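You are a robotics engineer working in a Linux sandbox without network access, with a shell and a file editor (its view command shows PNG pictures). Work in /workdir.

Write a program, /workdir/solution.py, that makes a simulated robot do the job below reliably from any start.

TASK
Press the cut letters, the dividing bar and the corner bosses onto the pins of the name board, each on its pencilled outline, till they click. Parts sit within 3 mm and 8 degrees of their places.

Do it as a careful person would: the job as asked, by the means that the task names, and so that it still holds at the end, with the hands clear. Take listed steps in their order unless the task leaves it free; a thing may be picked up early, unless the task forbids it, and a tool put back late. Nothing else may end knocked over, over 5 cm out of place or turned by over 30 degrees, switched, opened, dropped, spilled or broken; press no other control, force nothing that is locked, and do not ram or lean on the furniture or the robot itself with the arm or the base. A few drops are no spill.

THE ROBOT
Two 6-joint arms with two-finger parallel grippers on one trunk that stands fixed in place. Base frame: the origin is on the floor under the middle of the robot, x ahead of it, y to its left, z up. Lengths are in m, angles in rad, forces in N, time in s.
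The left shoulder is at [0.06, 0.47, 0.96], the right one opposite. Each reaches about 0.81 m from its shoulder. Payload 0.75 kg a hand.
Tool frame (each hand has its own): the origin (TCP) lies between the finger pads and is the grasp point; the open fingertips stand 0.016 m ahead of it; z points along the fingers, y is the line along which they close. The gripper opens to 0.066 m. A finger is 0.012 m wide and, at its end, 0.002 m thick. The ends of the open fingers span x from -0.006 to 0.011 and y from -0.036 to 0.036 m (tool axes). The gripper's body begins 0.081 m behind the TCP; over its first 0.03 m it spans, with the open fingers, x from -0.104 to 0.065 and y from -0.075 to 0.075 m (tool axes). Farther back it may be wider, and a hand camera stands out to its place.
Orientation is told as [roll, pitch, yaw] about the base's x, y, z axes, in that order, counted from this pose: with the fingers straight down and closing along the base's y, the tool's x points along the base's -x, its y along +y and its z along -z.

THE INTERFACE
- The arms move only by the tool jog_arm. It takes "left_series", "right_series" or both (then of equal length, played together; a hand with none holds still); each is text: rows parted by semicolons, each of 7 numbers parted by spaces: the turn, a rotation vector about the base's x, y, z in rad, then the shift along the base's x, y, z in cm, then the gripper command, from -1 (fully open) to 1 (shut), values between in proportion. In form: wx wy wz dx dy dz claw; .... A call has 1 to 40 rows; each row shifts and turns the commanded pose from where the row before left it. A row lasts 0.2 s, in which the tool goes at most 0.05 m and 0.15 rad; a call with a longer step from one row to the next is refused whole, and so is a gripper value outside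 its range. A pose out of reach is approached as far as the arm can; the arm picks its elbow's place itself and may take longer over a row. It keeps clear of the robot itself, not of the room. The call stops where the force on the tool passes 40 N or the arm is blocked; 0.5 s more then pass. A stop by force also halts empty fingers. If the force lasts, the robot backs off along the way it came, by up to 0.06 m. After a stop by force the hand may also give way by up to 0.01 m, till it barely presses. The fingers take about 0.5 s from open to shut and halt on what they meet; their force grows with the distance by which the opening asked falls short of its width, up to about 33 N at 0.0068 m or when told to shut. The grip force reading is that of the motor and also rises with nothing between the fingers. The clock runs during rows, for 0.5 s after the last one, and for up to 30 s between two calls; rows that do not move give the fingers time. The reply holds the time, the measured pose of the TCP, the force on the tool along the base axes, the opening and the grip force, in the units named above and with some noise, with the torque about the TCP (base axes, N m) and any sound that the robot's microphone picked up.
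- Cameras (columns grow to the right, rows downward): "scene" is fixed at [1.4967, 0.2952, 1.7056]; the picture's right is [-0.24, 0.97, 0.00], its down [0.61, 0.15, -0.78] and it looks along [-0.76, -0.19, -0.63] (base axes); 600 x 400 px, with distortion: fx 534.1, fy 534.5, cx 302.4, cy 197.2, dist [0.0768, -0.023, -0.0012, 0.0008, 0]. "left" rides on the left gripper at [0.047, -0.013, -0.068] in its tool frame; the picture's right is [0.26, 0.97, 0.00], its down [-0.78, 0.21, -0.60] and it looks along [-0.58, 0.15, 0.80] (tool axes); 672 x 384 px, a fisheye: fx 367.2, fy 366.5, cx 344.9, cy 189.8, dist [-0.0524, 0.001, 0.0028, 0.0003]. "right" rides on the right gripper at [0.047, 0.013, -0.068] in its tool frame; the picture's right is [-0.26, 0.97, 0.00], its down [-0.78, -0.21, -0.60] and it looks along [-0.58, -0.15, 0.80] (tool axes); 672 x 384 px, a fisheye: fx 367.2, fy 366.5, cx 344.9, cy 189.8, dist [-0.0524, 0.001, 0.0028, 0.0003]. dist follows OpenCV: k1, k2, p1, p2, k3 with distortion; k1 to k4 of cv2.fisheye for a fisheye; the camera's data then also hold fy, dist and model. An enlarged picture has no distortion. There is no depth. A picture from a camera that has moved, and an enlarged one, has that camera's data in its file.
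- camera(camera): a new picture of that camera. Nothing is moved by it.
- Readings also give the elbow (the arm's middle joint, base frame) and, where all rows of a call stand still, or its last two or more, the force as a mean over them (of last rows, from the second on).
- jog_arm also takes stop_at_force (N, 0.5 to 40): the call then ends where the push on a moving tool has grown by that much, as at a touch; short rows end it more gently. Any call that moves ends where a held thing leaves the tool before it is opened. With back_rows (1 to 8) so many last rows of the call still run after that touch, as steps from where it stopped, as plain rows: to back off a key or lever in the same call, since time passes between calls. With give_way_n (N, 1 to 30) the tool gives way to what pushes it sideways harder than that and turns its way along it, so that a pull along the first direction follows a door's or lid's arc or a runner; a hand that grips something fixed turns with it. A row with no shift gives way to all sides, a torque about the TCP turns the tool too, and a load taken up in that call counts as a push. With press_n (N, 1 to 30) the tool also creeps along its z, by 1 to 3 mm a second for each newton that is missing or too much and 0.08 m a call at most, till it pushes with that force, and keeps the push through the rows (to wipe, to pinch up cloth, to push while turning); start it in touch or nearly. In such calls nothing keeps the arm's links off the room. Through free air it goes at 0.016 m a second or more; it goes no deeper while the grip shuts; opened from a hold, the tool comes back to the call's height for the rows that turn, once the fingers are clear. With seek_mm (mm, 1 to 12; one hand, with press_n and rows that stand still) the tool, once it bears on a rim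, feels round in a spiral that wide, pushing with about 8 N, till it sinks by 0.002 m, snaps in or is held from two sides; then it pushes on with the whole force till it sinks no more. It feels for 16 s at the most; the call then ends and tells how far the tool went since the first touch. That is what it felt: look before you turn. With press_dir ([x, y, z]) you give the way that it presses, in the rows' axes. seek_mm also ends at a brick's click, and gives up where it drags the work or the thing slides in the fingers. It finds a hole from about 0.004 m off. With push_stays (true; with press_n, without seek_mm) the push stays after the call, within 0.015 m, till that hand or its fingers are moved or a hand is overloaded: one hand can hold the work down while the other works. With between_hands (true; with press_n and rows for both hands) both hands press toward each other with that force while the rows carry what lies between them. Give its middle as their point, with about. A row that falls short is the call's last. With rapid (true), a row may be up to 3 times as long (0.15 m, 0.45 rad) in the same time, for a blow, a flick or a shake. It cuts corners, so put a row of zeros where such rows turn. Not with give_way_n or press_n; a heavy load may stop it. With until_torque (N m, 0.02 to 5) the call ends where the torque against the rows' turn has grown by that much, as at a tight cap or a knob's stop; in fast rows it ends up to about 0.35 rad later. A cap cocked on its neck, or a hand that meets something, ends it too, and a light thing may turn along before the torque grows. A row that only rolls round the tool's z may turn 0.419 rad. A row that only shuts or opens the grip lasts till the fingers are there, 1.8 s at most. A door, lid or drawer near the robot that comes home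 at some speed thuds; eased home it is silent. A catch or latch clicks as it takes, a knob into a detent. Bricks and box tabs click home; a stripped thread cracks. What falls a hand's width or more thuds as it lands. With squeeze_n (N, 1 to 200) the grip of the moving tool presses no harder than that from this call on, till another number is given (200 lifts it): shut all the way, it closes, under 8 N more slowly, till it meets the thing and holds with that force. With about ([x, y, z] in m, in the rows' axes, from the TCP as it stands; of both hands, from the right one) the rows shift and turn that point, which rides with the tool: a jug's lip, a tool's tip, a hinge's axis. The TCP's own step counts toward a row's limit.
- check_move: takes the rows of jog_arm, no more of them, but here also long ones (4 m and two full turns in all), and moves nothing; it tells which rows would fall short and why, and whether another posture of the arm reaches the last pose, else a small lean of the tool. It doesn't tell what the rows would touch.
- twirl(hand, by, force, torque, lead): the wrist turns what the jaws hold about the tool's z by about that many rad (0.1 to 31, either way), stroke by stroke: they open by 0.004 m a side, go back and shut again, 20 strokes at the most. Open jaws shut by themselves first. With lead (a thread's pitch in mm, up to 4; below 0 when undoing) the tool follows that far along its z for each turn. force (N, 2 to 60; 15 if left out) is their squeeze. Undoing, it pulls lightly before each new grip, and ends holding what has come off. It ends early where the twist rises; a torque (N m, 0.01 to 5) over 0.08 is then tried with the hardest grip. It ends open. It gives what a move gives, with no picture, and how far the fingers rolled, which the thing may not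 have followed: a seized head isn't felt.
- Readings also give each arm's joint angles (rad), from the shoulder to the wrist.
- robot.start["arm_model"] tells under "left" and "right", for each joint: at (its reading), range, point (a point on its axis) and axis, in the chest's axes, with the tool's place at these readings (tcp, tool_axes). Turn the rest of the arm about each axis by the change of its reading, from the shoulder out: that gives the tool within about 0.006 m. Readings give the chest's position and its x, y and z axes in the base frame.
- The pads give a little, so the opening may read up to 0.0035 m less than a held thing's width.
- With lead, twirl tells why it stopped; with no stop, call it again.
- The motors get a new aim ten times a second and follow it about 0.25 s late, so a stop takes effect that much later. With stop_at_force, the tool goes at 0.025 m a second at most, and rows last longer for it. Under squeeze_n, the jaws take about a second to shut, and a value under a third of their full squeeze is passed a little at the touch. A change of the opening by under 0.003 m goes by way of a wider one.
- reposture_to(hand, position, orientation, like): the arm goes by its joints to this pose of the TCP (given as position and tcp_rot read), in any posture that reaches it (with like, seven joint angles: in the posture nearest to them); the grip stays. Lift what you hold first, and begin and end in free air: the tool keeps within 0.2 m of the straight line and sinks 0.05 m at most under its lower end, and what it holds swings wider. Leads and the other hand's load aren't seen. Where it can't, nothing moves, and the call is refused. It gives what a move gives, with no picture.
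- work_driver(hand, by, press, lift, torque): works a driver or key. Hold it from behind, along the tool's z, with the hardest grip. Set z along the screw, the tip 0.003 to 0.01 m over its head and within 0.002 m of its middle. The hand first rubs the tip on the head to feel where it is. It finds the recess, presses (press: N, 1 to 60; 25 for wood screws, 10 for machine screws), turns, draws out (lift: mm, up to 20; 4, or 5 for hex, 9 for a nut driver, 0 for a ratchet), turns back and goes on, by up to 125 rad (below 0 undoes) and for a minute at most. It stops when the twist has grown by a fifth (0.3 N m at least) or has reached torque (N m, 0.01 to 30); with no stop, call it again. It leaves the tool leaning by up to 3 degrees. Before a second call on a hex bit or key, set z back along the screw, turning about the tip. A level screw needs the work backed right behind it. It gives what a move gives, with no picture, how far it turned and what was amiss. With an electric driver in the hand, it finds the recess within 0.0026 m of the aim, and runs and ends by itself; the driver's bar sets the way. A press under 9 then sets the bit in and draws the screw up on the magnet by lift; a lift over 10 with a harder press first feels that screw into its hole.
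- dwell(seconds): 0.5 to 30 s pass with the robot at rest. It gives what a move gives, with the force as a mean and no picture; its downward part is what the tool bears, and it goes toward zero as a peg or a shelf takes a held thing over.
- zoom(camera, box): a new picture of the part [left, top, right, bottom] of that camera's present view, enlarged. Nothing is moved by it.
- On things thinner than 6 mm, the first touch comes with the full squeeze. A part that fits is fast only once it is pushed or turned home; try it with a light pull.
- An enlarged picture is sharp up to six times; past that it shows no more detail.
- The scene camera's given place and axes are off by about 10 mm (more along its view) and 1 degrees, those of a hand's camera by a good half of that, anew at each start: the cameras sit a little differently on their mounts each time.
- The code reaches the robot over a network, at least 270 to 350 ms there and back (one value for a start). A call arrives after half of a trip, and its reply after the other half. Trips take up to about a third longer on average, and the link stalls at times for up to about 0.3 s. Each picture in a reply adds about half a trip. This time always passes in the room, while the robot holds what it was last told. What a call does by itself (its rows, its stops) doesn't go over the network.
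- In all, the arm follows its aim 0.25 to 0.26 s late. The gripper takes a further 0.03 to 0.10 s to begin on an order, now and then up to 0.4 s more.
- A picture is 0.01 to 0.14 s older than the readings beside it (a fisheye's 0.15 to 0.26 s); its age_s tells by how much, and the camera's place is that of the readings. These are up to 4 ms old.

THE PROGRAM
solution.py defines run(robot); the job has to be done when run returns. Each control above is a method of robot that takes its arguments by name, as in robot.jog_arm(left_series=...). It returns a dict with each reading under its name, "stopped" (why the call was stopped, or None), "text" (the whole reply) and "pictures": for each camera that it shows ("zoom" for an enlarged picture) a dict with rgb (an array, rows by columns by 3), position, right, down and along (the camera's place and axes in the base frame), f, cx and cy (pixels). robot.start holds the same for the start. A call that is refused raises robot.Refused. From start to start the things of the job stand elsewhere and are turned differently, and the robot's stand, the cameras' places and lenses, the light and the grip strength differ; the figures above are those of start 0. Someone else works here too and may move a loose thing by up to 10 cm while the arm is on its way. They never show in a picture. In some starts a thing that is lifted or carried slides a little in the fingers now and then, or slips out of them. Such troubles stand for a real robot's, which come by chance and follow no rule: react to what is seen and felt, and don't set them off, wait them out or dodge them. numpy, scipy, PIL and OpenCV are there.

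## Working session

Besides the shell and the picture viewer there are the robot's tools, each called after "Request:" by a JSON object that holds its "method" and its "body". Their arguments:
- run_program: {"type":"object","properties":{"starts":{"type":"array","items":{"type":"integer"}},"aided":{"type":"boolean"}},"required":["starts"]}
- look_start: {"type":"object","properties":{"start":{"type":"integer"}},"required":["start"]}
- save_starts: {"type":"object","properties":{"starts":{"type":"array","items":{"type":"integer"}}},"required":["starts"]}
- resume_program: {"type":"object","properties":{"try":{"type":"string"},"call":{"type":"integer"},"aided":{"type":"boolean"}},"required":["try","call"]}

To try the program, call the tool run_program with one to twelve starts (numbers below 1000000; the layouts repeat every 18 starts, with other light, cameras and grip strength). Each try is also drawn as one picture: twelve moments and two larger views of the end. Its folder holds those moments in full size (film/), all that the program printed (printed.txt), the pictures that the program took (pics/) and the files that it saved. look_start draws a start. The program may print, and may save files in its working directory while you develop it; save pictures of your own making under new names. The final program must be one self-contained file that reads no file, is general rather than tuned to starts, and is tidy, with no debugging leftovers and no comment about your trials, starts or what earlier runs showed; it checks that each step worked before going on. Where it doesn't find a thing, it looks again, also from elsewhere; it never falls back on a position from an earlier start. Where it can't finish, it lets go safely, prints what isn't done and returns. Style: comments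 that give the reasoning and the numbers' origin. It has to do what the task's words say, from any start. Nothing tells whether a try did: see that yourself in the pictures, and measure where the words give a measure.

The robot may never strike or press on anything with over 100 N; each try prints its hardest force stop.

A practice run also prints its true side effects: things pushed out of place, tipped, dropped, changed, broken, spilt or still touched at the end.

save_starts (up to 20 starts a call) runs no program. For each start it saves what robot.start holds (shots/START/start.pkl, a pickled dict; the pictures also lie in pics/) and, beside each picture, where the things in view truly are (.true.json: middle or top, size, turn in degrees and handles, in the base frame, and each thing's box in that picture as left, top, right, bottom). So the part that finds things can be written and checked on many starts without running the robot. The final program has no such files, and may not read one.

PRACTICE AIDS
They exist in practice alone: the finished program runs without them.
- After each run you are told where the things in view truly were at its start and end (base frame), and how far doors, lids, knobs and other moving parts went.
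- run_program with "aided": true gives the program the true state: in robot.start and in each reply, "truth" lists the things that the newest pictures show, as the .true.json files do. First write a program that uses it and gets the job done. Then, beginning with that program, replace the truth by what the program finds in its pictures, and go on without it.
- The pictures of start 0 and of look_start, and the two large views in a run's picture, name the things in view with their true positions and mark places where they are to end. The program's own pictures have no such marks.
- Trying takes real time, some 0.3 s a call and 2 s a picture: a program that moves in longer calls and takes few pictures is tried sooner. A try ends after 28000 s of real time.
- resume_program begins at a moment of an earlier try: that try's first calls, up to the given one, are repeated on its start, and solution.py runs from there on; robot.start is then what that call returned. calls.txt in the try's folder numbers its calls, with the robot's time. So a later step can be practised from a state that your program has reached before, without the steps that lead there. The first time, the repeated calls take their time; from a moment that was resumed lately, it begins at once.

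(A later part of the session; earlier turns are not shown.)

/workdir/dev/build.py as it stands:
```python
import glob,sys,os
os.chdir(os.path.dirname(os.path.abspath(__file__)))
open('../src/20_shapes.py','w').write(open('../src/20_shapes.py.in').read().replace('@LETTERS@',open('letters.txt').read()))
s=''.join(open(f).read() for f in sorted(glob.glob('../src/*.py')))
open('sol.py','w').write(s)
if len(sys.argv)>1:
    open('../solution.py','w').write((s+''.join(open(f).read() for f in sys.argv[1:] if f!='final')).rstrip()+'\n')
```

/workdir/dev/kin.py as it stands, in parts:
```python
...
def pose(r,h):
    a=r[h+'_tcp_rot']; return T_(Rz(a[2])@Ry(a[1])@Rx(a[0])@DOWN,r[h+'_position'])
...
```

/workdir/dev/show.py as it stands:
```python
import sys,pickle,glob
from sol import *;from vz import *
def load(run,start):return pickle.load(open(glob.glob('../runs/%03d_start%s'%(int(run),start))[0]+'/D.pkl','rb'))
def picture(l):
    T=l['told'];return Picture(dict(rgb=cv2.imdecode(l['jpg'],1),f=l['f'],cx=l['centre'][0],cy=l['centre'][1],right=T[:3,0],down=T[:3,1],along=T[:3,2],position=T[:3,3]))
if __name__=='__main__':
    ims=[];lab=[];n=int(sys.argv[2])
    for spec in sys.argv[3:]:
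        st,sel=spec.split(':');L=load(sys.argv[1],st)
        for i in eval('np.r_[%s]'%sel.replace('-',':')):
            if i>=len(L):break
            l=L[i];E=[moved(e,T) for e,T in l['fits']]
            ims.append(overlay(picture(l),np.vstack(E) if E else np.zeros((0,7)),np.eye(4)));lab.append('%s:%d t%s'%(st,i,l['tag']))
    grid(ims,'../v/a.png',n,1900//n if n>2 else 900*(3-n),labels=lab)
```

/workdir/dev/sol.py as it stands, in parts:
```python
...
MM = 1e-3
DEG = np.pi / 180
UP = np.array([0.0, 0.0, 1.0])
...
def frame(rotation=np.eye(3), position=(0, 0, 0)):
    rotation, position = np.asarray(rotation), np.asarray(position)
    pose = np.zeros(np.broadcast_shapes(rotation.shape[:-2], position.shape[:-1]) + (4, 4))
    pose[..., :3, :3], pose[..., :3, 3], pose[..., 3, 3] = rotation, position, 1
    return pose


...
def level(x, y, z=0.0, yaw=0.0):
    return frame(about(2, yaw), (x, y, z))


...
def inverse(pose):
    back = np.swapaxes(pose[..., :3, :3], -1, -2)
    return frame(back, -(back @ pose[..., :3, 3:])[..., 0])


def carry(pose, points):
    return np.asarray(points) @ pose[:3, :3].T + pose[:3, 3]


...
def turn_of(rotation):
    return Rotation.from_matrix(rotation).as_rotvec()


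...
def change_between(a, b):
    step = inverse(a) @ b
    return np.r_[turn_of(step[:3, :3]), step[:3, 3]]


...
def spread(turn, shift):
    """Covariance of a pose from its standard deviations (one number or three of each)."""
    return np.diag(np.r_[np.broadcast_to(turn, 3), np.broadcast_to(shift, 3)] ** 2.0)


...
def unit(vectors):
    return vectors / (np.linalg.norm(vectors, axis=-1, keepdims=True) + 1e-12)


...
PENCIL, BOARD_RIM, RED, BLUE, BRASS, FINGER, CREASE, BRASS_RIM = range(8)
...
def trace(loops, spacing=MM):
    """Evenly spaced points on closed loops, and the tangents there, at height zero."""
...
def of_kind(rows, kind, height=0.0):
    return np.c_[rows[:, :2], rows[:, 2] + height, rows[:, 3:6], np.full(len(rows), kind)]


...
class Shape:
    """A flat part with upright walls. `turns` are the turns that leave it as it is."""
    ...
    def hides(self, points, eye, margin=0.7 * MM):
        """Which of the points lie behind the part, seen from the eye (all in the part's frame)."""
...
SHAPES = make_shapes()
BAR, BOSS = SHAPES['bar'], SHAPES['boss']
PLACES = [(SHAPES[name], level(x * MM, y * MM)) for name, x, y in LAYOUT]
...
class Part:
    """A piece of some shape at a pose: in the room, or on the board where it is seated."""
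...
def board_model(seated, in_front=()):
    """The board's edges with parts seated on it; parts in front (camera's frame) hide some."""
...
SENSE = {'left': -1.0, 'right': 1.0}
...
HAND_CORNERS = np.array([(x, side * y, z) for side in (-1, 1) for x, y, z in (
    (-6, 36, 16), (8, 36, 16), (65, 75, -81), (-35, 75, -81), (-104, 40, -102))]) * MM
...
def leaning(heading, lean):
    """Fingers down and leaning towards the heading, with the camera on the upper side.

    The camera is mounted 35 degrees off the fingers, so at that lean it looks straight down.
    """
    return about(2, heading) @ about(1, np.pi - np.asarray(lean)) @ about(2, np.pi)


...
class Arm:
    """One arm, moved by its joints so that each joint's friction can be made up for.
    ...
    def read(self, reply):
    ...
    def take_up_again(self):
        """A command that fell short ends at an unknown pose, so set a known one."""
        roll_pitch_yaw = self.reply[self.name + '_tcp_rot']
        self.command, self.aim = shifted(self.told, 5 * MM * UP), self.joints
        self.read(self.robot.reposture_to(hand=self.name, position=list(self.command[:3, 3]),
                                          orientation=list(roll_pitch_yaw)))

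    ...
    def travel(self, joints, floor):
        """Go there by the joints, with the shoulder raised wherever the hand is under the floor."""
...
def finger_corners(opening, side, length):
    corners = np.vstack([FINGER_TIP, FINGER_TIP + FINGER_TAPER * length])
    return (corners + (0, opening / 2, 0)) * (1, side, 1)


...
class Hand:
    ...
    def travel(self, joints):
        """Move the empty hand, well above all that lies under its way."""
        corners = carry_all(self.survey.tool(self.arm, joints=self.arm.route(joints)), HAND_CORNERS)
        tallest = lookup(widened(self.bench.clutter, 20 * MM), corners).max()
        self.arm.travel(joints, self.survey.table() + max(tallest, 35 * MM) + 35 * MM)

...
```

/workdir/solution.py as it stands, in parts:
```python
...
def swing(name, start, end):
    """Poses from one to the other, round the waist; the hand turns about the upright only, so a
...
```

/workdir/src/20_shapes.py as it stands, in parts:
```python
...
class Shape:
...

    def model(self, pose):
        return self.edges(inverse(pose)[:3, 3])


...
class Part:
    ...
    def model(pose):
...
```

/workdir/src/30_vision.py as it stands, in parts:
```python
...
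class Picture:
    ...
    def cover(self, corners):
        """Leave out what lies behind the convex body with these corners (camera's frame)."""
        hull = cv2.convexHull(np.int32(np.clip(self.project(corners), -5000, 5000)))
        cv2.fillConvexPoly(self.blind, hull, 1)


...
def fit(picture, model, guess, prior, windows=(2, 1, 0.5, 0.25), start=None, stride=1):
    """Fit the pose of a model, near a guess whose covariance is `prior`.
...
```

View /workdir/v/a.png

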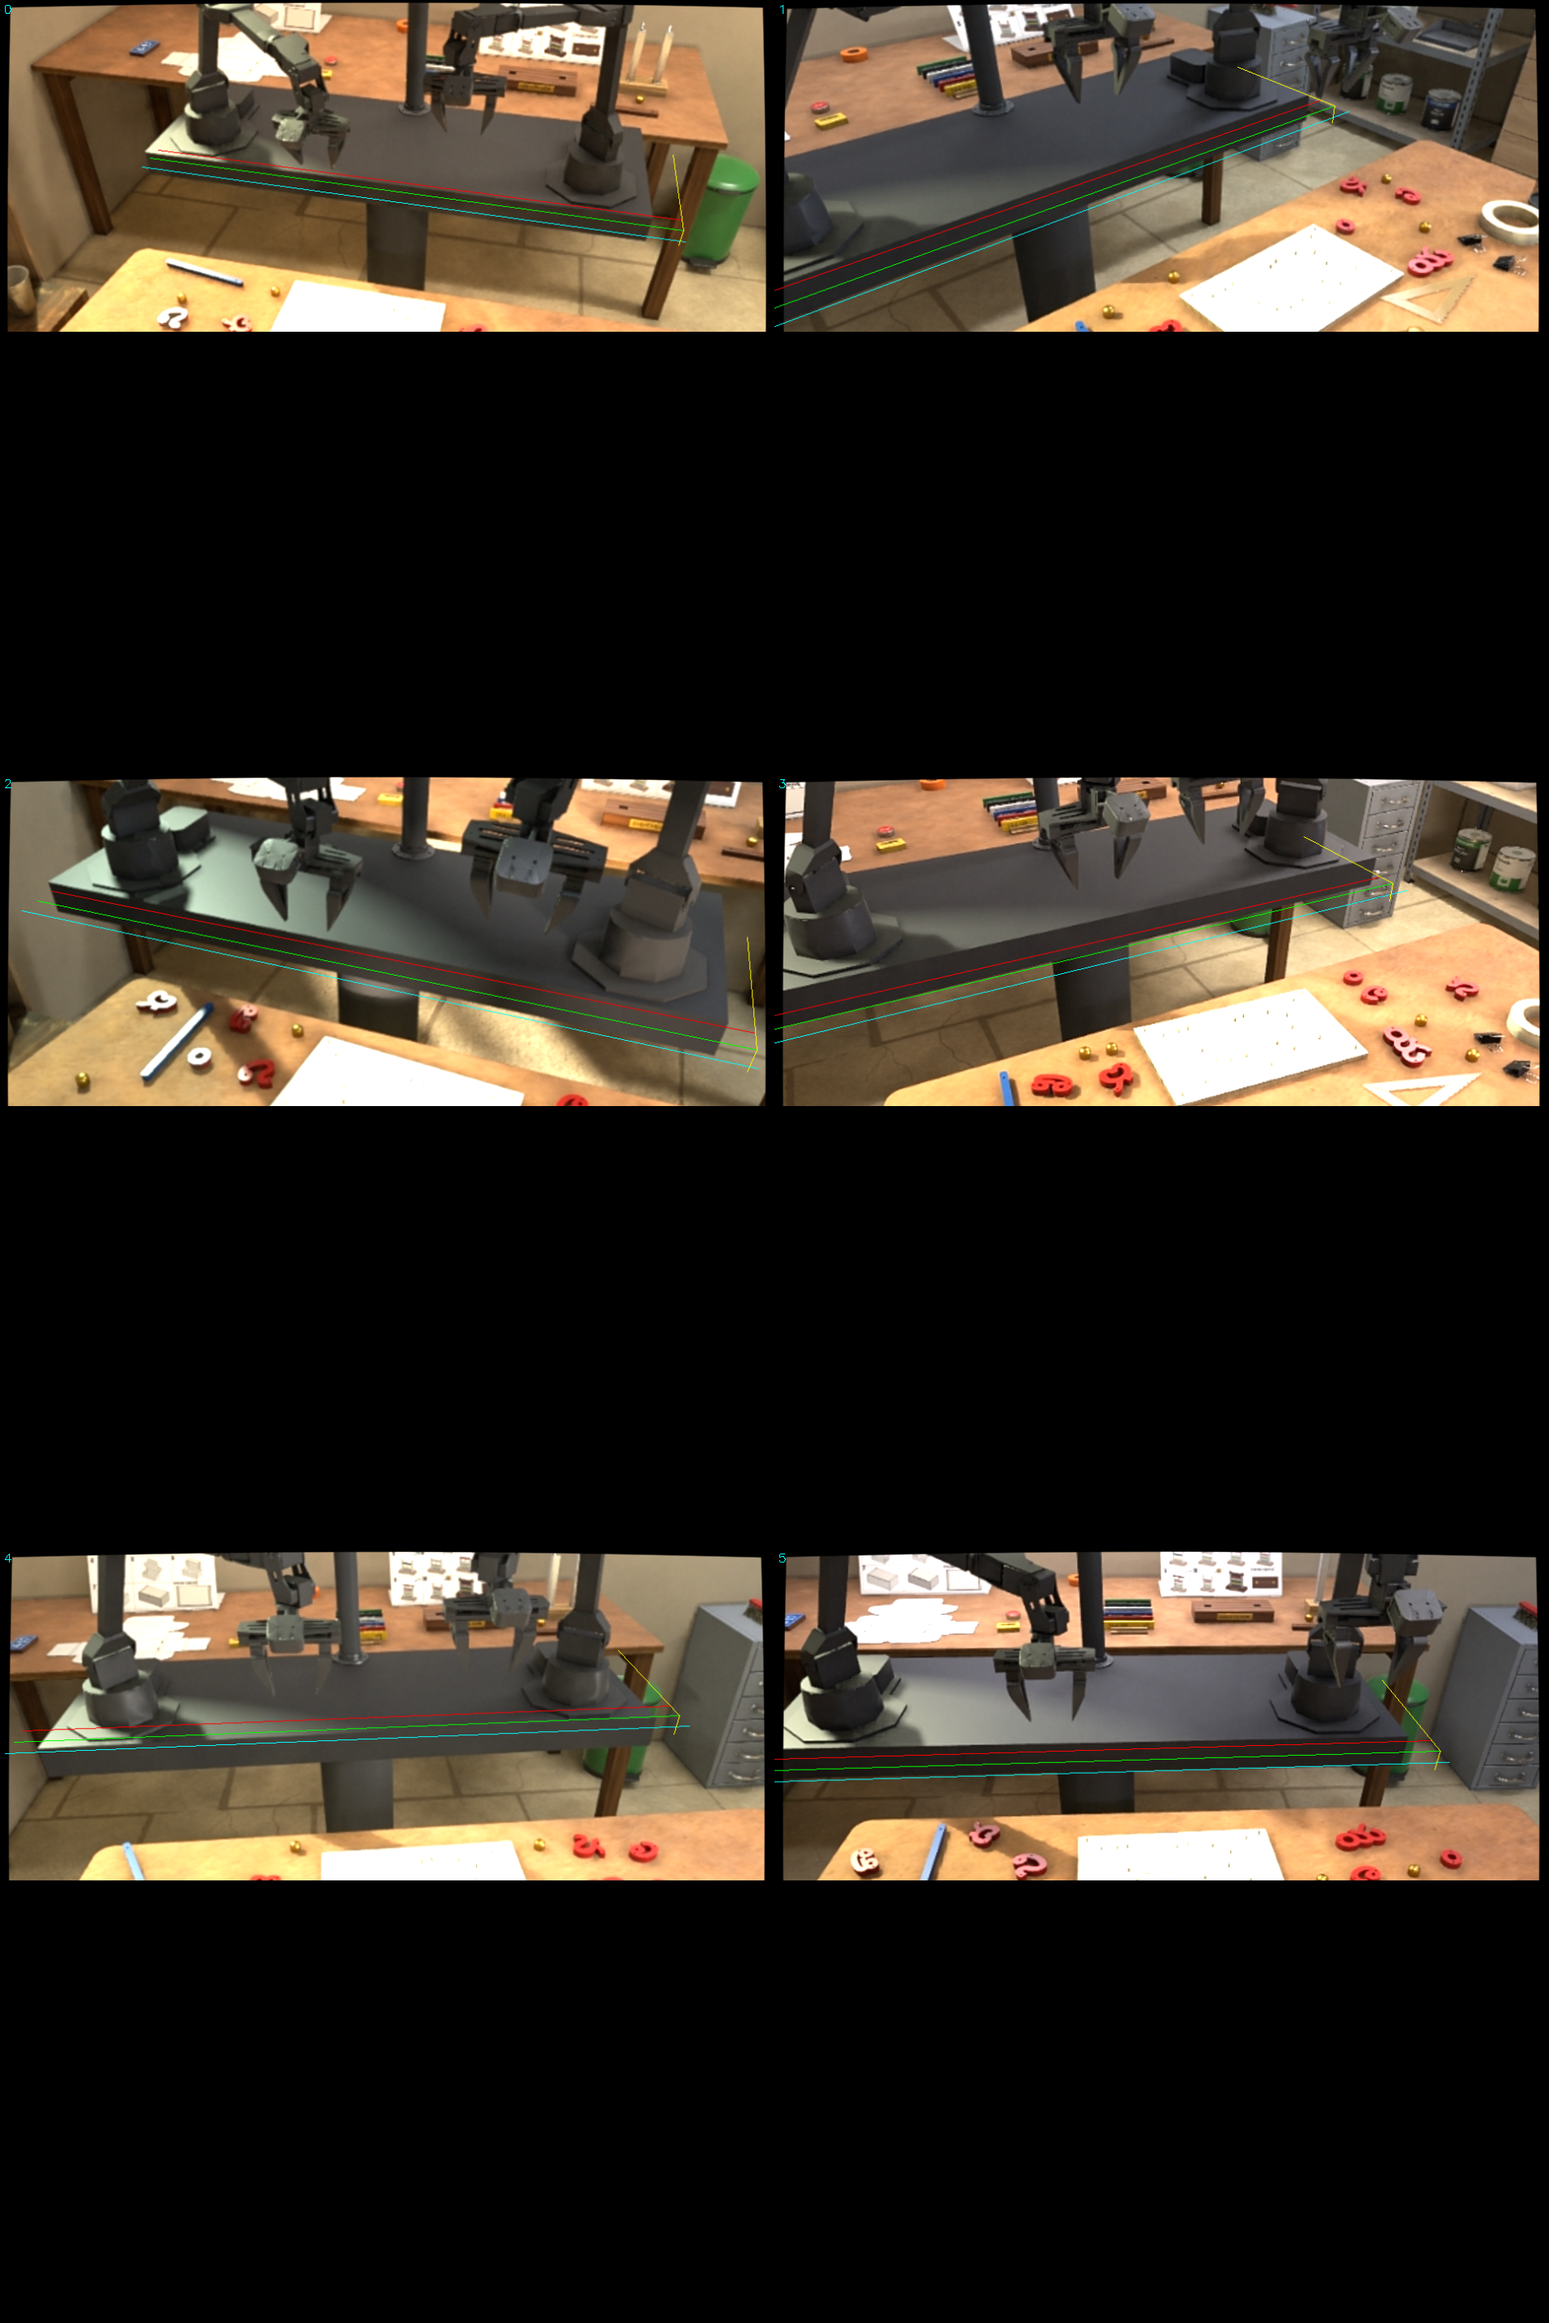

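```bash
cd /workdir/dev
cat > q3.py <<'E'
from show import *
ims=[]
for st,i in ((21,61),(21,66),(24,72),(28,81)):
    l=load(16,st)[i];im=cv2.imdecode(l['jpg'],1);print(l['f'],l['centre'],im.shape)
    ims.append(cv2.resize(im[:340,310:460],None,fx=3,fy=3,interpolation=cv2.INTER_CUBIC))
cv2.imwrite('../v/a.png',np.hstack(ims)[...,::-1])
E
python3 q3.py
```

```text
328.9 [328.  331.8] (672, 672, 3)
328.9 [328.  331.8] (672, 672, 3)
328.9 [328.  331.8] (672, 672, 3)
328.9 [328.  331.8] (672, 672, 3)
```

View /workdir/v/a.png

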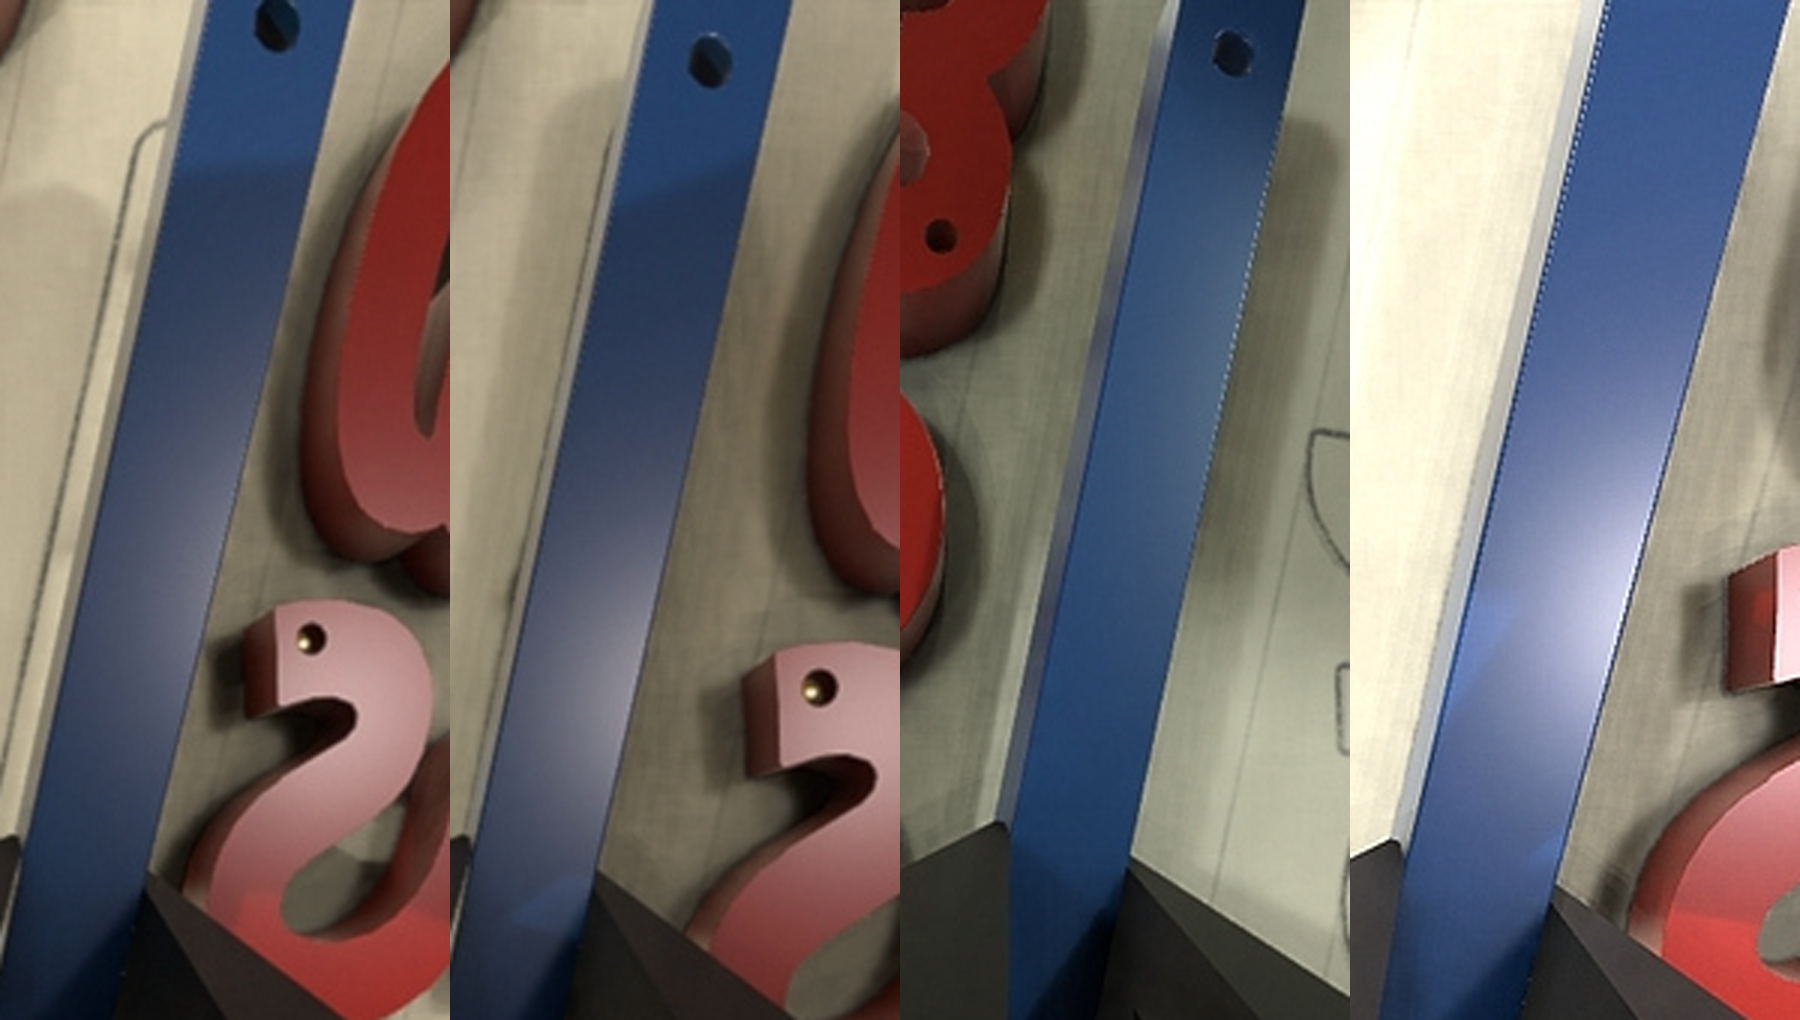

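```bash
cd /workdir/dev && cat > q4.py <<'E'
from show import *
import re,sol
np.set_printoptions(suppress=True,precision=2,linewidth=200)
def c6(c): return np.r_[c[:3] / DEG, c[3:] / MM]
cases=[]
for st in (21,24,28):
    L=load(16,st);T=open('../runs/016_start%d/trace.txt'%st).read().split('\n')
    for k,t in enumerate(T):
        if 'inspect' in t and 'pic' in T[k+1]:
            l=L[int(T[k+1].split()[-1])];P=l['fits'][0][1];B=l['fits'][-1][1];rel=inverse(B)@P
            sh,home=min(PLACES,key=lambda p:np.linalg.norm(p[1][:2,3]-rel[:2,3]))
            if sh is BOSS or np.linalg.norm(home[:2,3]-rel[:2,3])>3*MM:continue
            home=min((home@level(0,0,0,t) for t in sh.turns),key=lambda h:np.linalg.norm(change_between(h,rel)))
            p=picture(l)
            for side in (-1,1):p.cover(carry(inverse(l['mount']),finger_corners(l['opening']-MM,side,70*MM)))
            cases.append((st,sh,p,B,home,l))
def mk(a,b,c):
    def edges(self, eye):
        points, tangents = self.outline[:, :3], self.outline[:, 3:]
        facing = (np.cross(tangents, UP) * unit(eye - points)).sum(1)
        foot = self.outline[facing > b]
        foot = foot[~self.hides(foot[:, :3], eye, -0.3 * MM)]
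        return np.vstack([of_kind(self.outline[facing <= a], self.kind, self.height), of_kind(foot, self.kind),
                          of_kind(self.outline[facing > c], CREASE, self.height), of_kind(self.hole_rims, CREASE, self.height)])
    return edges
for abc in ((0,0,.1),(.1,.1,.1),(.15,.2,.15),(.2,.3,.2),(.3,.3,.3),(.3,.45,.3),(0,.2,.2),(.1,.25,.25)):
    Shape.edges=mk(*abc);E=[]
    for st,sh,p,B,home,l in cases:
        r=fit(p,sh.model,B@home,spread(2*DEG,3*MM),(3,2,1,.5,.25))
        b=fit(p,board_model([Part(SHAPES[n],q) for n,q in l['seated']],[Part(sh,r.pose)]),B,spread(.15*DEG,.5*MM),(1,.5,.25))
        E.append(np.r_[c6(change_between(b.pose@home,r.pose)),r.share,b.share])
        if sh is BAR:print('   bar',E[-1])
    E=np.array(E);print(abc,len(E),'rms',np.sqrt((E**2).mean(0)),'mean',E.mean(0)[5])
E
python3 q4.py
```

```text
   bar [ 0.5   0.    0.05 -0.08  0.15  0.9   0.87  0.65]
(0, 0, 0.1) 23 rms [0.76 0.55 0.36 0.11 0.2  0.58 0.73 0.82] mean -0.24326048193832134
   bar [ 1.31  0.02  0.05 -0.06  0.33  0.94  0.87  0.66]
(0.1, 0.1, 0.1) 23 rms [0.66 0.67 0.34 0.12 0.17 0.57 0.76 0.83] mean -0.19599459469883734
   bar [ 1.31  0.02  0.05 -0.07  0.33  0.93  0.87  0.7 ]
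(0.15, 0.2, 0.15) 23 rms [0.69 0.39 0.48 0.07 0.13 0.47 0.8  0.84] mean -0.13206523378714846
   bar [ 1.31  0.01  0.06 -0.07  0.32  0.93  0.87  0.71]
(0.2, 0.3, 0.2) 23 rms [0.77 0.34 0.56 0.07 0.13 0.44 0.84 0.85] mean -0.10202189653863908
   bar [ 1.31  0.01  0.06 -0.08  0.32  0.93  0.87  0.73]
(0.3, 0.3, 0.3) 23 rms [0.77 0.35 0.56 0.07 0.13 0.44 0.87 0.86] mean -0.0985550090630295
   bar [ 1.3   0.01  0.06 -0.08  0.33  0.93  0.87  0.74]
(0.3, 0.45, 0.3) 23 rms [0.78 0.35 0.56 0.07 0.13 0.44 0.87 0.86] mean -0.09020596565692542
   bar [-0.4   0.04  0.05 -0.05  0.01  0.96  0.92  0.7 ]
(0, 0.2, 0.2) 23 rms [0.56 0.54 0.36 0.1  0.14 0.57 0.83 0.84] mean -0.20025822201251425
   bar [ 1.31  0.02  0.06 -0.07  0.33  0.93  0.87  0.72]
(0.1, 0.25, 0.25) 23 rms [0.65 0.44 0.47 0.08 0.14 0.54 0.86 0.85] mean -0.19153187633546323
```

```bash
cd /workdir && python3 - <<'E'
import re
p='src/20_shapes.py.in';s=open(p).read()
a=s.index("    def edges(self, eye):\n        \"\"\"Walls");b=s.index("    def model(self, pose):")
s=s[:a]+'''    def edges(self, eye):
        """Walls that face the eye end at their foot and show a crease on top; others end on top.

        Within 15 degrees of edge-on, a glossy wall only mirrors the ground, so it doesn't count.
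        """
        points, tangents = self.outline[:, :3], self.outline[:, 3:]
        facing = (np.cross(tangents, UP) * unit(eye - points)).sum(1) > np.sin(15 * DEG)
        wall = self.outline[facing]
        return np.vstack([of_kind(self.outline[~facing], self.kind, self.height),
                          of_kind(wall[~self.hides(wall[:, :3], eye, -0.3 * MM)], self.kind),
                          of_kind(np.vstack([wall, self.hole_rims]), CREASE, self.height)])

'''+s[b:]
open(p,'w').write(s)
E
cd dev && python3 build.py && cat > q5.py <<'E'
from show import *
np.set_printoptions(suppress=True,precision=2,linewidth=200)
def c6(c): return np.r_[c[:3] / DEG, c[3:] / MM]
for st,ids in ((21,list(range(61,69))+list(range(76,84))),(24,(71,72,73)),(28,range(80,85))):
    L=load(16,st);h0=None
    for i in ids:
        l=L[i]
        if l.get('held') is None:h0=None;continue
        if h0 is None:h0=l['held'];print('--')
        p=picture(l)
        for side in (-1,1):p.cover(carry(inverse(l['mount']),finger_corners(l['opening']-MM,side,70*MM)))
        g=inverse(l['mount'])@h0
        r=fit(p,BAR.model,g,spread([.2*DEG,1.5*DEG,1.5*DEG],2*MM),(2,1,.5,.5,.25))
        B=l['fits'][-1][1];rel=inverse(B)@r.pose;home=level(0,0,0,0 if rel[0,0]>0 else np.pi)
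        print(st,i,'%.2f'%r.share,c6(change_between(g,r.pose)),'sd',c6(np.sqrt(np.diag(r.cov))),'REL',c6(change_between(home,rel)))
E
python3 q5.py
```

```text
--
21 61 0.87 [ 0.06 -4.    0.32 -8.37 -2.19 -1.98] sd [0.2  0.25 0.04 0.5  0.06 0.25] REL [ 0.03 -3.88  0.63 -8.19 -1.76 23.02]
21 62 0.84 [ 0.06 -3.66  0.5  -7.85 -2.15 -1.83] sd [0.2  0.24 0.04 0.46 0.06 0.25] REL [ 5.54 -2.61  0.97 -3.56  0.4   9.27]
21 63 0.81 [ 0.06 -3.43  0.87 -8.14 -2.16 -1.75] sd [0.2  0.26 0.05 0.5  0.06 0.25] REL [ 8.58 -0.81  0.73 -2.42 -0.27  9.03]
21 64 0.83 [ 0.07 -0.93  0.94 -8.38 -2.19 -1.61] sd [0.2  0.25 0.04 0.46 0.06 0.25] REL [ 6.76 -1.3   0.38  2.27  0.81  7.71]
21 65 0.79 [ 0.14 -0.94  0.37 -7.37 -1.98 -0.9 ] sd [0.2  0.24 0.04 0.39 0.06 0.2 ] REL [ 6.84 -0.45 -0.56  3.44  0.06  7.24]
21 66 0.83 [ 0.07 -0.42  0.2  -8.02 -2.05 -1.21] sd [0.2  0.24 0.04 0.43 0.06 0.24] REL [ 5.27 -0.55 -0.05  1.33  0.04  6.9 ]
21 67 0.84 [ 0.06 -0.65  0.49 -8.02 -2.09 -1.26] sd [0.2  0.24 0.04 0.43 0.06 0.24] REL [ 6.58 -0.52  0.22  3.25  1.38  6.92]
21 68 0.83 [ 0.02 -0.08  0.46 -3.95 -2.12 -1.38] sd [0.2  0.25 0.04 0.35 0.06 0.24] REL [ 4.78 -0.72  0.67  8.66 -0.19 20.39]
21 76 0.86 [ 0.07 -4.29  0.49 -8.07 -2.24 -2.7 ] sd [0.2  0.24 0.04 0.47 0.06 0.25] REL [ 0.43 -4.16  0.22 -7.17 -1.68 23.02]
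21 77 0.86 [ 0.07 -4.27  0.58 -7.82 -2.2  -2.47] sd [0.2  0.24 0.04 0.46 0.06 0.25] REL [ 3.85 -2.04  0.59 -0.07  0.75 12.97]
21 78 0.84 [ 0.07 -4.31  0.63 -7.95 -2.19 -2.51] sd [0.2  0.25 0.04 0.48 0.06 0.25] REL [ 5.34 -1.62  0.23  2.41  1.49 11.48]
21 79 0.85 [ 0.07 -4.14  0.64 -7.6  -2.17 -2.42] sd [0.2  0.24 0.04 0.46 0.06 0.25] REL [ 4.78 -1.83  0.21  3.35  1.    9.6 ]
21 80 0.83 [ 0.09 -4.66  0.43 -7.26 -2.09 -2.11] sd [0.2  0.25 0.04 0.42 0.06 0.21] REL [ 6.23 -0.62 -0.06  4.29  1.45  7.06]
21 81 0.84 [ 0.05 -5.48  0.54 -7.37 -2.11 -2.28] sd [0.2  0.25 0.04 0.49 0.06 0.25] REL [ 6.43 -0.61  0.09  2.44  1.43  6.91]
21 82 0.85 [ 0.09 -4.29  0.68 -7.52 -2.1  -1.95] sd [0.2  0.24 0.04 0.42 0.06 0.21] REL [ 4.84 -0.47  0.22  4.22  1.73 20.27]
21 83 0.85 [ 0.06 -4.32  0.66 -7.94 -2.16 -2.3 ] sd [0.2  0.25 0.04 0.5  0.06 0.25] REL [ 5.77  0.6  -0.19  3.25  1.17 12.54]
--
24 71 0.70 [ 0.   -0.16  0.4   0.92  0.96 -1.53] sd [0.2  0.42 0.11 0.44 0.09 0.28] REL [ 0.43  0.33  0.7  -0.68  0.31 26.01]
24 72 0.69 [ 0.01 -0.12  0.52  0.3   1.12 -0.86] sd [0.2  0.58 0.16 0.44 0.15 0.53] REL [ 6.48 -0.49  0.46 -0.98  2.29 15.89]
24 73 0.70 [ 0.01  0.19  0.53  0.68  1.11 -0.89] sd [0.2  0.58 0.16 0.44 0.15 0.52] REL [ 6.87  0.14 -0.11  0.79  2.35  8.99]
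--
28 80 0.98 [ 0.   -0.72  0.37  0.   -0.43  0.37] sd [0.2  0.71 0.2  2.   0.15 0.51] REL [-1.05 -0.92  0.67  1.48 -0.81 26.86]
28 81 0.98 [ 0.   -0.78  0.56  0.   -0.37  0.44] sd [0.2  0.72 0.2  2.   0.15 0.51] REL [ 3.62 -0.11  0.32  0.06  1.08 17.38]
28 82 0.98 [ 0.   -0.71  0.65  0.   -0.35  0.47] sd [0.2  0.71 0.2  2.   0.15 0.51] REL [ 3.93 -0.3   0.2   1.37  2.03 15.32]
28 83 0.98 [ 0.   -0.63  0.68  0.   -0.34  0.47] sd [0.2  0.71 0.2  2.   0.15 0.51] REL [ 3.74  0.12  0.07  0.    1.65 12.96]
28 84 0.98 [ 0.   -0.71  0.74  0.   -0.34  0.43] sd [0.2  0.71 0.2  2.   0.15 0.51] REL [3.44 0.23 0.02 0.45 1.73 8.5 ]
```

```bash
cd /workdir && cat runs/016_start*/trace.txt | grep "settled 4" | sed 's/.*settled 4//; s/sag.*//' | tr -d '[]' | python3 -c "
import sys,numpy as np
np.set_printoptions(suppress=True,precision=1,linewidth=200)
a=np.loadtxt(sys.stdin);print(len(a));h=np.hypot(a[:,0],a[:,1]);print(np.sort(h));print(np.sort(a[:,2]))"
python3 - <<'E'
import re,numpy as np
np.set_printoptions(suppress=True,precision=2,linewidth=200)
f=lambda s:np.array(re.findall(r'-?\d+\.?\d*',s),float)
for st in (21,24,28):
    cur=None
    for t in open('/workdir/runs/016_start%d/trace.txt'%st):
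        if '=====' in t:name=t.split()[3:5];cur=[];pics=0;t0=None
        if 'thread_on' in t and '!!' not in t:t0=int(t.split()[0])
        if ' c [' in t:cur.append(f(t.split('c [')[1].split(']')[0]))
        if 'REL' in t:q=f(t.split('q')[1]);pics+=1;rel=f(t.split('REL')[1].split('q')[0])
        if 'threaded True' in t:
            c=np.array(cur);print(st,*name,'q',q,'n',len(c),'pics',pics,'t',int(t.split()[0])-t0,'rms xy %.2f yaw %.2f'%(np.sqrt((c[2:,3:5]**2).sum(1).mean()),c[2:,2].std()),'rel',rel)
E
```

```text
79
[0.2 0.2 0.2 0.3 0.3 0.4 0.4 0.4 0.4 0.5 0.5 0.5 0.5 0.5 0.6 0.6 0.6 0.6 0.6 0.6 0.6 0.7 0.7 0.7 0.7 0.7 0.7 0.7 0.7 0.8 0.8 0.8 0.8 0.8 0.9 0.9 0.9 0.9 0.9 1.  1.  1.  1.  1.1 1.1 1.1 1.1 1.1 1.2
 1.2 1.2 1.2 1.3 1.3 1.3 1.4 1.4 1.4 1.4 1.5 1.5 1.5 1.5 1.5 1.5 1.6 1.7 1.9 1.9 1.9 2.  2.1 2.1 2.1 2.5 2.7 2.8 3.2 5. ]
[-6.6 -5.5 -5.  -3.6 -3.1 -2.  -2.  -1.7 -1.7 -1.5 -1.2 -1.  -0.8 -0.7 -0.6 -0.6 -0.5 -0.5 -0.4 -0.4 -0.3 -0.3 -0.2 -0.2 -0.2 -0.2 -0.1 -0.1 -0.1 -0.  -0.   0.   0.   0.1  0.1  0.2  0.2  0.2  0.3
  0.3  0.3  0.3  0.3  0.4  0.4  0.4  0.4  0.5  0.5  0.5  0.5  0.7  0.7  0.8  0.8  0.8  0.8  0.9  0.9  0.9  0.9  1.1  1.1  1.2  1.2  1.2  1.3  1.4  1.5  1.5  1.6  1.6  1.6  1.7  1.8  2.1  2.3  2.6
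  2.8]
21 left o q [0.52 0.75 1.53 0.57 0.82 1.32] n 22 pics 3 t 31 rms xy 0.84 yaw 0.13 rel [-0.58 -0.4  -0.55  0.21  0.5   2.03]
21 left la q [0.55 0.75 1.55 0.21 1.25 0.52] n 22 pics 3 t 31 rms xy 0.62 yaw 0.13 rel [-0.19  0.29 -0.03  0.03 -0.3   1.69]
21 right o q [ 1.17  0.96  1.07 -0.45  0.82 -2.03] n 46 pics 5 t 58 rms xy 1.12 yaw 0.24 rel [-0.37 -1.05  0.46  0.11  0.05  2.22]
21 left ya q [ 1.    0.87  1.28 -0.41  1.38 -0.53] n 29 pics 3 t 40 rms xy 0.69 yaw 0.11 rel [-0.4   0.44  0.3  -0.32  0.04  2.37]
21 left aa q [0.25 0.71 1.6  0.48 1.01 0.97] n 18 pics 3 t 26 rms xy 0.79 yaw 0.05 rel [0.04 0.64 0.01 0.37 0.17 2.38]
21 left na q [ 0.62  0.81  1.32 -0.05  1.15  0.26] n 29 pics 4 t 38 rms xy 0.95 yaw 0.16 rel [ 0.01  0.13  0.12 -0.15  0.05  1.49]
21 right da q [0.83 1.1  0.82 0.52 0.73 2.36] n 45 pics 6 t 57 rms xy 1.02 yaw 0.21 rel [-0.12  0.22  0.07  0.15 -0.19  3.23]
21 left ni q [ 0.87  0.54  1.99 -0.75  0.86 -0.8 ] n 41 pics 6 t 51 rms xy 0.96 yaw 0.13 rel [-0.48 -0.08  0.15 -0.23 -0.03  1.88]
21 left boss q [ 0.57  0.63  1.78 -0.86  0.73 -1.2 ] n 38 pics 5 t 52 rms xy 0.96 yaw 0.13 rel [0.02 0.33 0.12 0.19 0.35 2.17]
21 left boss q [ 0.97  0.91  1.2  -0.68  0.74 -1.87] n 46 pics 5 t 58 rms xy 0.93 yaw 0.45 rel [0.02 0.25 0.6  0.01 0.07 2.43]
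24 left ni q [0.48 0.91 1.16 0.32 1.38 0.61] n 23 pics 3 t 27 rms xy 0.83 yaw 0.17 rel [-0.41 -0.21  0.01  0.36  0.16  2.66]
24 left o q [0.77 0.93 1.14 0.49 0.67 2.15] n 31 pics 5 t 40 rms xy 0.69 yaw 0.14 rel [-0.08  0.52 -0.5  -0.19 -0.41  2.89]
24 left o q [0.58 0.95 1.11 0.49 0.68 2.15] n 48 pics 4 t 56 rms xy 1.00 yaw 0.15 rel [ 0.18 -0.18 -0.12  0.36 -0.38  2.95]
24 left la q [0.63 0.64 1.65 0.39 0.66 1.99] n 33 pics 4 t 40 rms xy 0.88 yaw 0.18 rel [0.43 0.09 0.11 0.25 0.1  2.81]
24 left aa q [0.28 0.85 1.39 0.87 0.99 1.15] n 26 pics 3 t 33 rms xy 1.14 yaw 0.15 rel [-0.22  0.28 -0.    0.32 -0.    1.83]
24 left na q [0.47 0.95 1.11 0.63 0.94 1.63] n 22 pics 3 t 30 rms xy 0.96 yaw 0.20 rel [-0.04  0.35  0.12  0.14 -0.    1.59]
24 left da q [0.6  1.01 1.05 0.77 0.7  1.84] n 31 pics 3 t 38 rms xy 0.93 yaw 0.14 rel [ 0.32  0.24 -0.08 -0.16 -0.26  1.84]
24 left bar q [0.55 0.73 1.57 0.92 0.52 1.42] n 33 pics 3 t 40 rms xy 1.21 yaw 0.18 rel [-0.15  0.03 -0.08  1.32  0.02  2.74]
28 left o q [ 1.08  0.75  1.5  -0.57  0.82 -1.49] n 39 pics 4 t 49 rms xy 1.01 yaw 0.21 rel [-0.34  0.32 -0.27  0.34  0.13  1.35]
28 left aa q [ 0.58  0.96  1.04 -0.14  1.42 -0.69] n 26 pics 3 t 35 rms xy 0.93 yaw 0.14 rel [-0.38  0.48  0.01 -0.29 -0.03  2.97]
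28 left da q [0.55 0.82 1.37 0.77 0.72 1.54] n 23 pics 3 t 31 rms xy 1.05 yaw 0.13 rel [0.29 0.37 0.06 0.22 0.21 2.67]
28 left na q [0.47 0.69 1.53 0.29 0.76 2.06] n 22 pics 3 t 27 rms xy 0.91 yaw 0.23 rel [ 0.01  0.09 -0.14  0.27  0.33  1.97]
28 left la q [ 0.89  0.58  1.88 -0.64  0.78 -1.04] n 30 pics 5 t 41 rms xy 1.11 yaw 0.20 rel [-0.81 -0.14 -0.07  0.15  0.23  2.27]
28 left o q [0.44 0.81 1.39 0.77 0.9  1.17] n 20 pics 5 t 29 rms xy 0.59 yaw 0.52 rel [-0.61 -1.92 -1.65 -0.15  0.29  2.59]
28 left ni q [0.34 0.84 1.43 0.39 1.45 0.26] n 25 pics 3 t 34 rms xy 0.68 yaw 0.08 rel [ 0.09  0.23 -0.03 -0.16 -0.25  2.  ]
28 left bar q [ 0.75  0.9   1.15 -0.17  1.35 -0.88] n 41 pics 5 t 57 rms xy 0.97 yaw 0.11 rel [-0.32 -0.03  0.08  0.34 -0.37  2.23]
28 left bar q [ 0.76  0.92  1.11 -0.18  1.39 -0.87] n 34 pics 8 t 48 rms xy 0.87 yaw 0.11 rel [ 0.09  0.12 -0.08 -0.29  0.37  2.87]
28 left bar q [0.49 0.55 1.78 0.3  0.61 1.78] n 83 pics 8 t 54 rms xy 0.93 yaw 0.24 rel [ 0.01 -0.06  0.19 -0.03 -0.09  2.71]
28 left boss q [ 0.51  0.69  1.63 -0.61  0.77 -1.39] n 26 pics 4 t 36 rms xy 0.75 yaw 0.17 rel [ 0.14  0.19  0.14  0.35 -0.52  2.59]
28 left boss q [ 0.7   0.53  1.99 -0.46  0.9  -0.78] n 25 pics 3 t 34 rms xy 0.83 yaw 0.21 rel [ 0.11  0.31 -0.19  0.02 -0.35  2.43]
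28 right boss q [ 1.2   0.92  1.18 -0.62  0.95 -1.63] n 39 pics 5 t 50 rms xy 1.00 yaw 0.19 rel [-0.2   0.07 -0.43  0.03 -0.09  0.55]
28 left boss q [0.65 0.96 1.08 0.57 0.67 2.08] n 24 pics 3 t 33 rms xy 0.92 yaw 0.24 rel [-0.34  0.48  0.27  0.16  0.06  1.69]
```

```bash
cd /workdir/dev && cat > x7.py <<'E'


def run(robot):
    arms = [Arm(robot, n) for n in SENSE]
    for arm in arms:
        arm.take_up_again(); arm.travel(Arm.PARKED, arm.told[2, 3] - 30 * MM)
    arm = arms[1]
    for y in (0.0, -0.2):
      for heading, lean, z in ((0, 30, .775), (0, 30, .81), (0, 30, .85), (0, 39, .76), (0, 17, .76), (0, 10, .76), (15, 30, .76), (100, 30, .76), (130, 30, .76), (180, 30, .76)):
        if y and heading == 15: heading = -15
        R = leaning(heading * DEG, lean * DEG)
        poses = [frame(R, (0.40, y, 0.95))] + [frame(R, (0.40 - 0.007 * k, y, z)) for k in range(36)]
        c, rows = arm.command, []
        for p in poses:
            rows.append(' '.join('%.5f' % n for n in np.r_[turn_of(p[:3, :3] @ c[:3, :3].T), (p[:3, 3] - c[:3, 3]) * 100, -1])); c = p
        try: t = robot.check_move(right_series='; '.join(rows))['text']
        except robot.Refused as e: t = str(e)
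        print(y, heading, lean, z, 'corner dx,z', np.round(carry(frame(R), HAND_CORNERS)[[4, 9, 3, 8]][:, [0, 2]] + (0, z), 3).tolist(), t[:420].replace('\n', ' | '))
E
python3 build.py x7.py
```

```text
(no output)
```

Request:
{"method": "run_program", "body": {"starts": [3]}}

```text
start 3: the program ran to its end; ended at 20 s after 24 calls; force stops 0; side effects: none; picture: runs/017_start3/film.png
truly, at the start (base frame, m): name board middle [0.424, 0.184, 0.75], turned -93.0 degrees; cut letter middle [0.321, -0.117, 0.746], turned 8.0 degrees; cut letter middle [0.501, 0.459, 0.746], turned 80.0 degrees; cut letter middle [0.431, -0.129, 0.746], turned 20.0 degrees; cut letter middle [0.337, -0.269, 0.746], turned -108.0 degrees; cut letter middle [0.431, -0.032, 0.746], turned -159.0 degrees; cut letter middle [0.337, 0.417, 0.746], turned -26.0 degrees; cut letter middle [0.429, 0.542, 0.746], turned 3.0 degrees; cut letter middle [0.332, 0.544, 0.746], turned 45.0 degrees; dividing bar middle [0.402, -0.183, 0.746], turned 0.0 degrees; corner boss middle [0.319, -0.019, 0.748], turned 8.0 degrees; corner boss middle [0.532, -0.263, 0.748], turned -162.0 degrees; corner boss middle [0.401, 0.418, 0.748], turned 115.0 degrees; corner boss middle [0.497, 0.382, 0.748], turned -149.0 degrees; set square middle [0.593, 0.376, 0.741], turned 102.0 degrees; clip jaw middle [0.57, 0.537, 0.754], turned to -0.0 degrees (shut 0.0, open 40.0)
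truly, at the end (base frame, m): name board middle [0.424, 0.184, 0.75], turned -93.0 degrees; cut letter middle [0.321, -0.117, 0.746], turned 8.0 degrees; cut letter middle [0.501, 0.459, 0.746], turned 80.0 degrees; cut letter middle [0.431, -0.129, 0.746], turned 20.0 degrees; cut letter middle [0.337, -0.269, 0.746], turned -108.0 degrees; cut letter middle [0.431, -0.032, 0.746], turned -159.0 degrees; cut letter middle [0.337, 0.417, 0.746], turned -26.0 degrees; cut letter middle [0.429, 0.542, 0.746], turned 3.0 degrees; cut letter middle [0.332, 0.544, 0.746], turned 45.0 degrees; dividing bar middle [0.402, -0.183, 0.746], turned 0.0 degrees; corner boss middle [0.319, -0.019, 0.748], turned 8.0 degrees; corner boss middle [0.532, -0.263, 0.748], turned -162.0 degrees; corner boss middle [0.401, 0.418, 0.748], turned 115.0 degrees; corner boss middle [0.497, 0.382, 0.748], turned -149.0 degrees
truly, parts that move: clip jaw turns from 0 (shut) to 40 (open) degrees: -0 at the start, -0 to -0 on the way, -0 at the end
aches the last pose from here)
-0.2 0 39 0.76 corner dx,z [[-0.145, 0.774], [-0.145, 0.774], [-0.078, 0.801], [-0.078, 0.801]] right hand would fall short: row 1, 2, 3, 4, 5, 6, 7, 8, 9, 10, 11, 12, 13, 14, 15, 16, 17, 18, 19, 20, 21, 22, 23, 24, 25, 26, 27, 28, 29, 30, 31, 32, 33, 34, 35, 36, 37 (row 1: joint 6 at its end (1 is at the shoulder); short by 0.109 m and 0.803 rad; no clear posture reaches the last pose from here)
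-0.2 0 17 0.76 corner dx,z [[-0.129, 0.827], [-0.129, 0.827], [-0.057, 0.827], [-0.057, 0.827]] right hand would fall short: row 1, 2, 3, 4, 5, 6, 7, 8, 9, 10, 11, 12, 13, 14, 15, 16, 17, 18, 19, 20, 21, 22, 23, 24, 25, 26, 27, 28, 29, 30, 31, 32, 33, 34, 35, 36, 37 (row 1: joint 6 at its end (1 is at the shoulder); short by 0.098 m and 0.716 rad; no clear posture reaches the last pose from here)
-0.2 0 10 0.76 corner dx,z [[-0.12, 0.842], [-0.12, 0.842], [-0.049, 0.834], [-0.049, 0.834]] right hand would fall short: row 1, 2, 3, 4, 5, 6, 7, 8, 9, 10, 11, 12, 13, 14, 15, 16, 17, 18, 19, 20, 21, 22, 23, 24, 25, 26, 27, 28, 29, 30, 31, 32, 33, 34, 35, 36, 37 (row 1: joint 6 at its end (1 is at the shoulder); short by 0.095 m and 0.698 rad; no clear posture reaches the last pose from here)
-0.2 -15 30 0.76 corner dx,z [[-0.126, 0.796], [-0.147, 0.796], [-0.049, 0.813], [-0.088, 0.813]] right hand would fall short: row 1, 2, 3, 4, 5, 6, 7, 8, 9, 10, 11, 12, 13, 14, 15, 16, 17, 18, 19, 20, 21, 22, 23, 24, 25, 26, 27, 28, 29, 30, 31, 32, 33, 34, 35, 36, 37 (row 1: joint 6 at its end (1 is at the shoulder); short by 0.13 m and 1.047 rad; no clear posture reaches the last pose from here)
-0.2 100 30 0.76 corner dx,z [[-0.015, 0.796], [0.064, 0.796], [-0.062, 0.813], [0.086, 0.813]] right hand would fall short: row 25, 26, 27, 28, 29, 30, 31, 32, 33, 34, 35, 36, 37 (row 25: the arm would meet the robot's body; short by 0.009 m and 0.0 rad; no clear posture reaches the last pose from here)
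-0.2 130 30 0.76 corner dx,z [[0.06, 0.796], [0.121, 0.796], [-0.012, 0.813], [0.103, 0.813]] right hand would fall short: row 28, 29, 30, 31, 32, 33, 34, 35, 36, 37 (row 28: the arm would meet the robot's body; short by 0.005 m and 0.0 rad; no clear posture reaches the last pose from here)
-0.2 180 30 0.76 corner dx,z [[0.141, 0.796], [0.141, 0.796], [0.071, 0.813], [0.071, 0.813]] right hand would fall short: row 33, 34, 35, 36, 37 (row 33: the arm would meet the robot's body; short by 0.004 m and 0.0 rad; no clear posture reaches the last pose from here)
```

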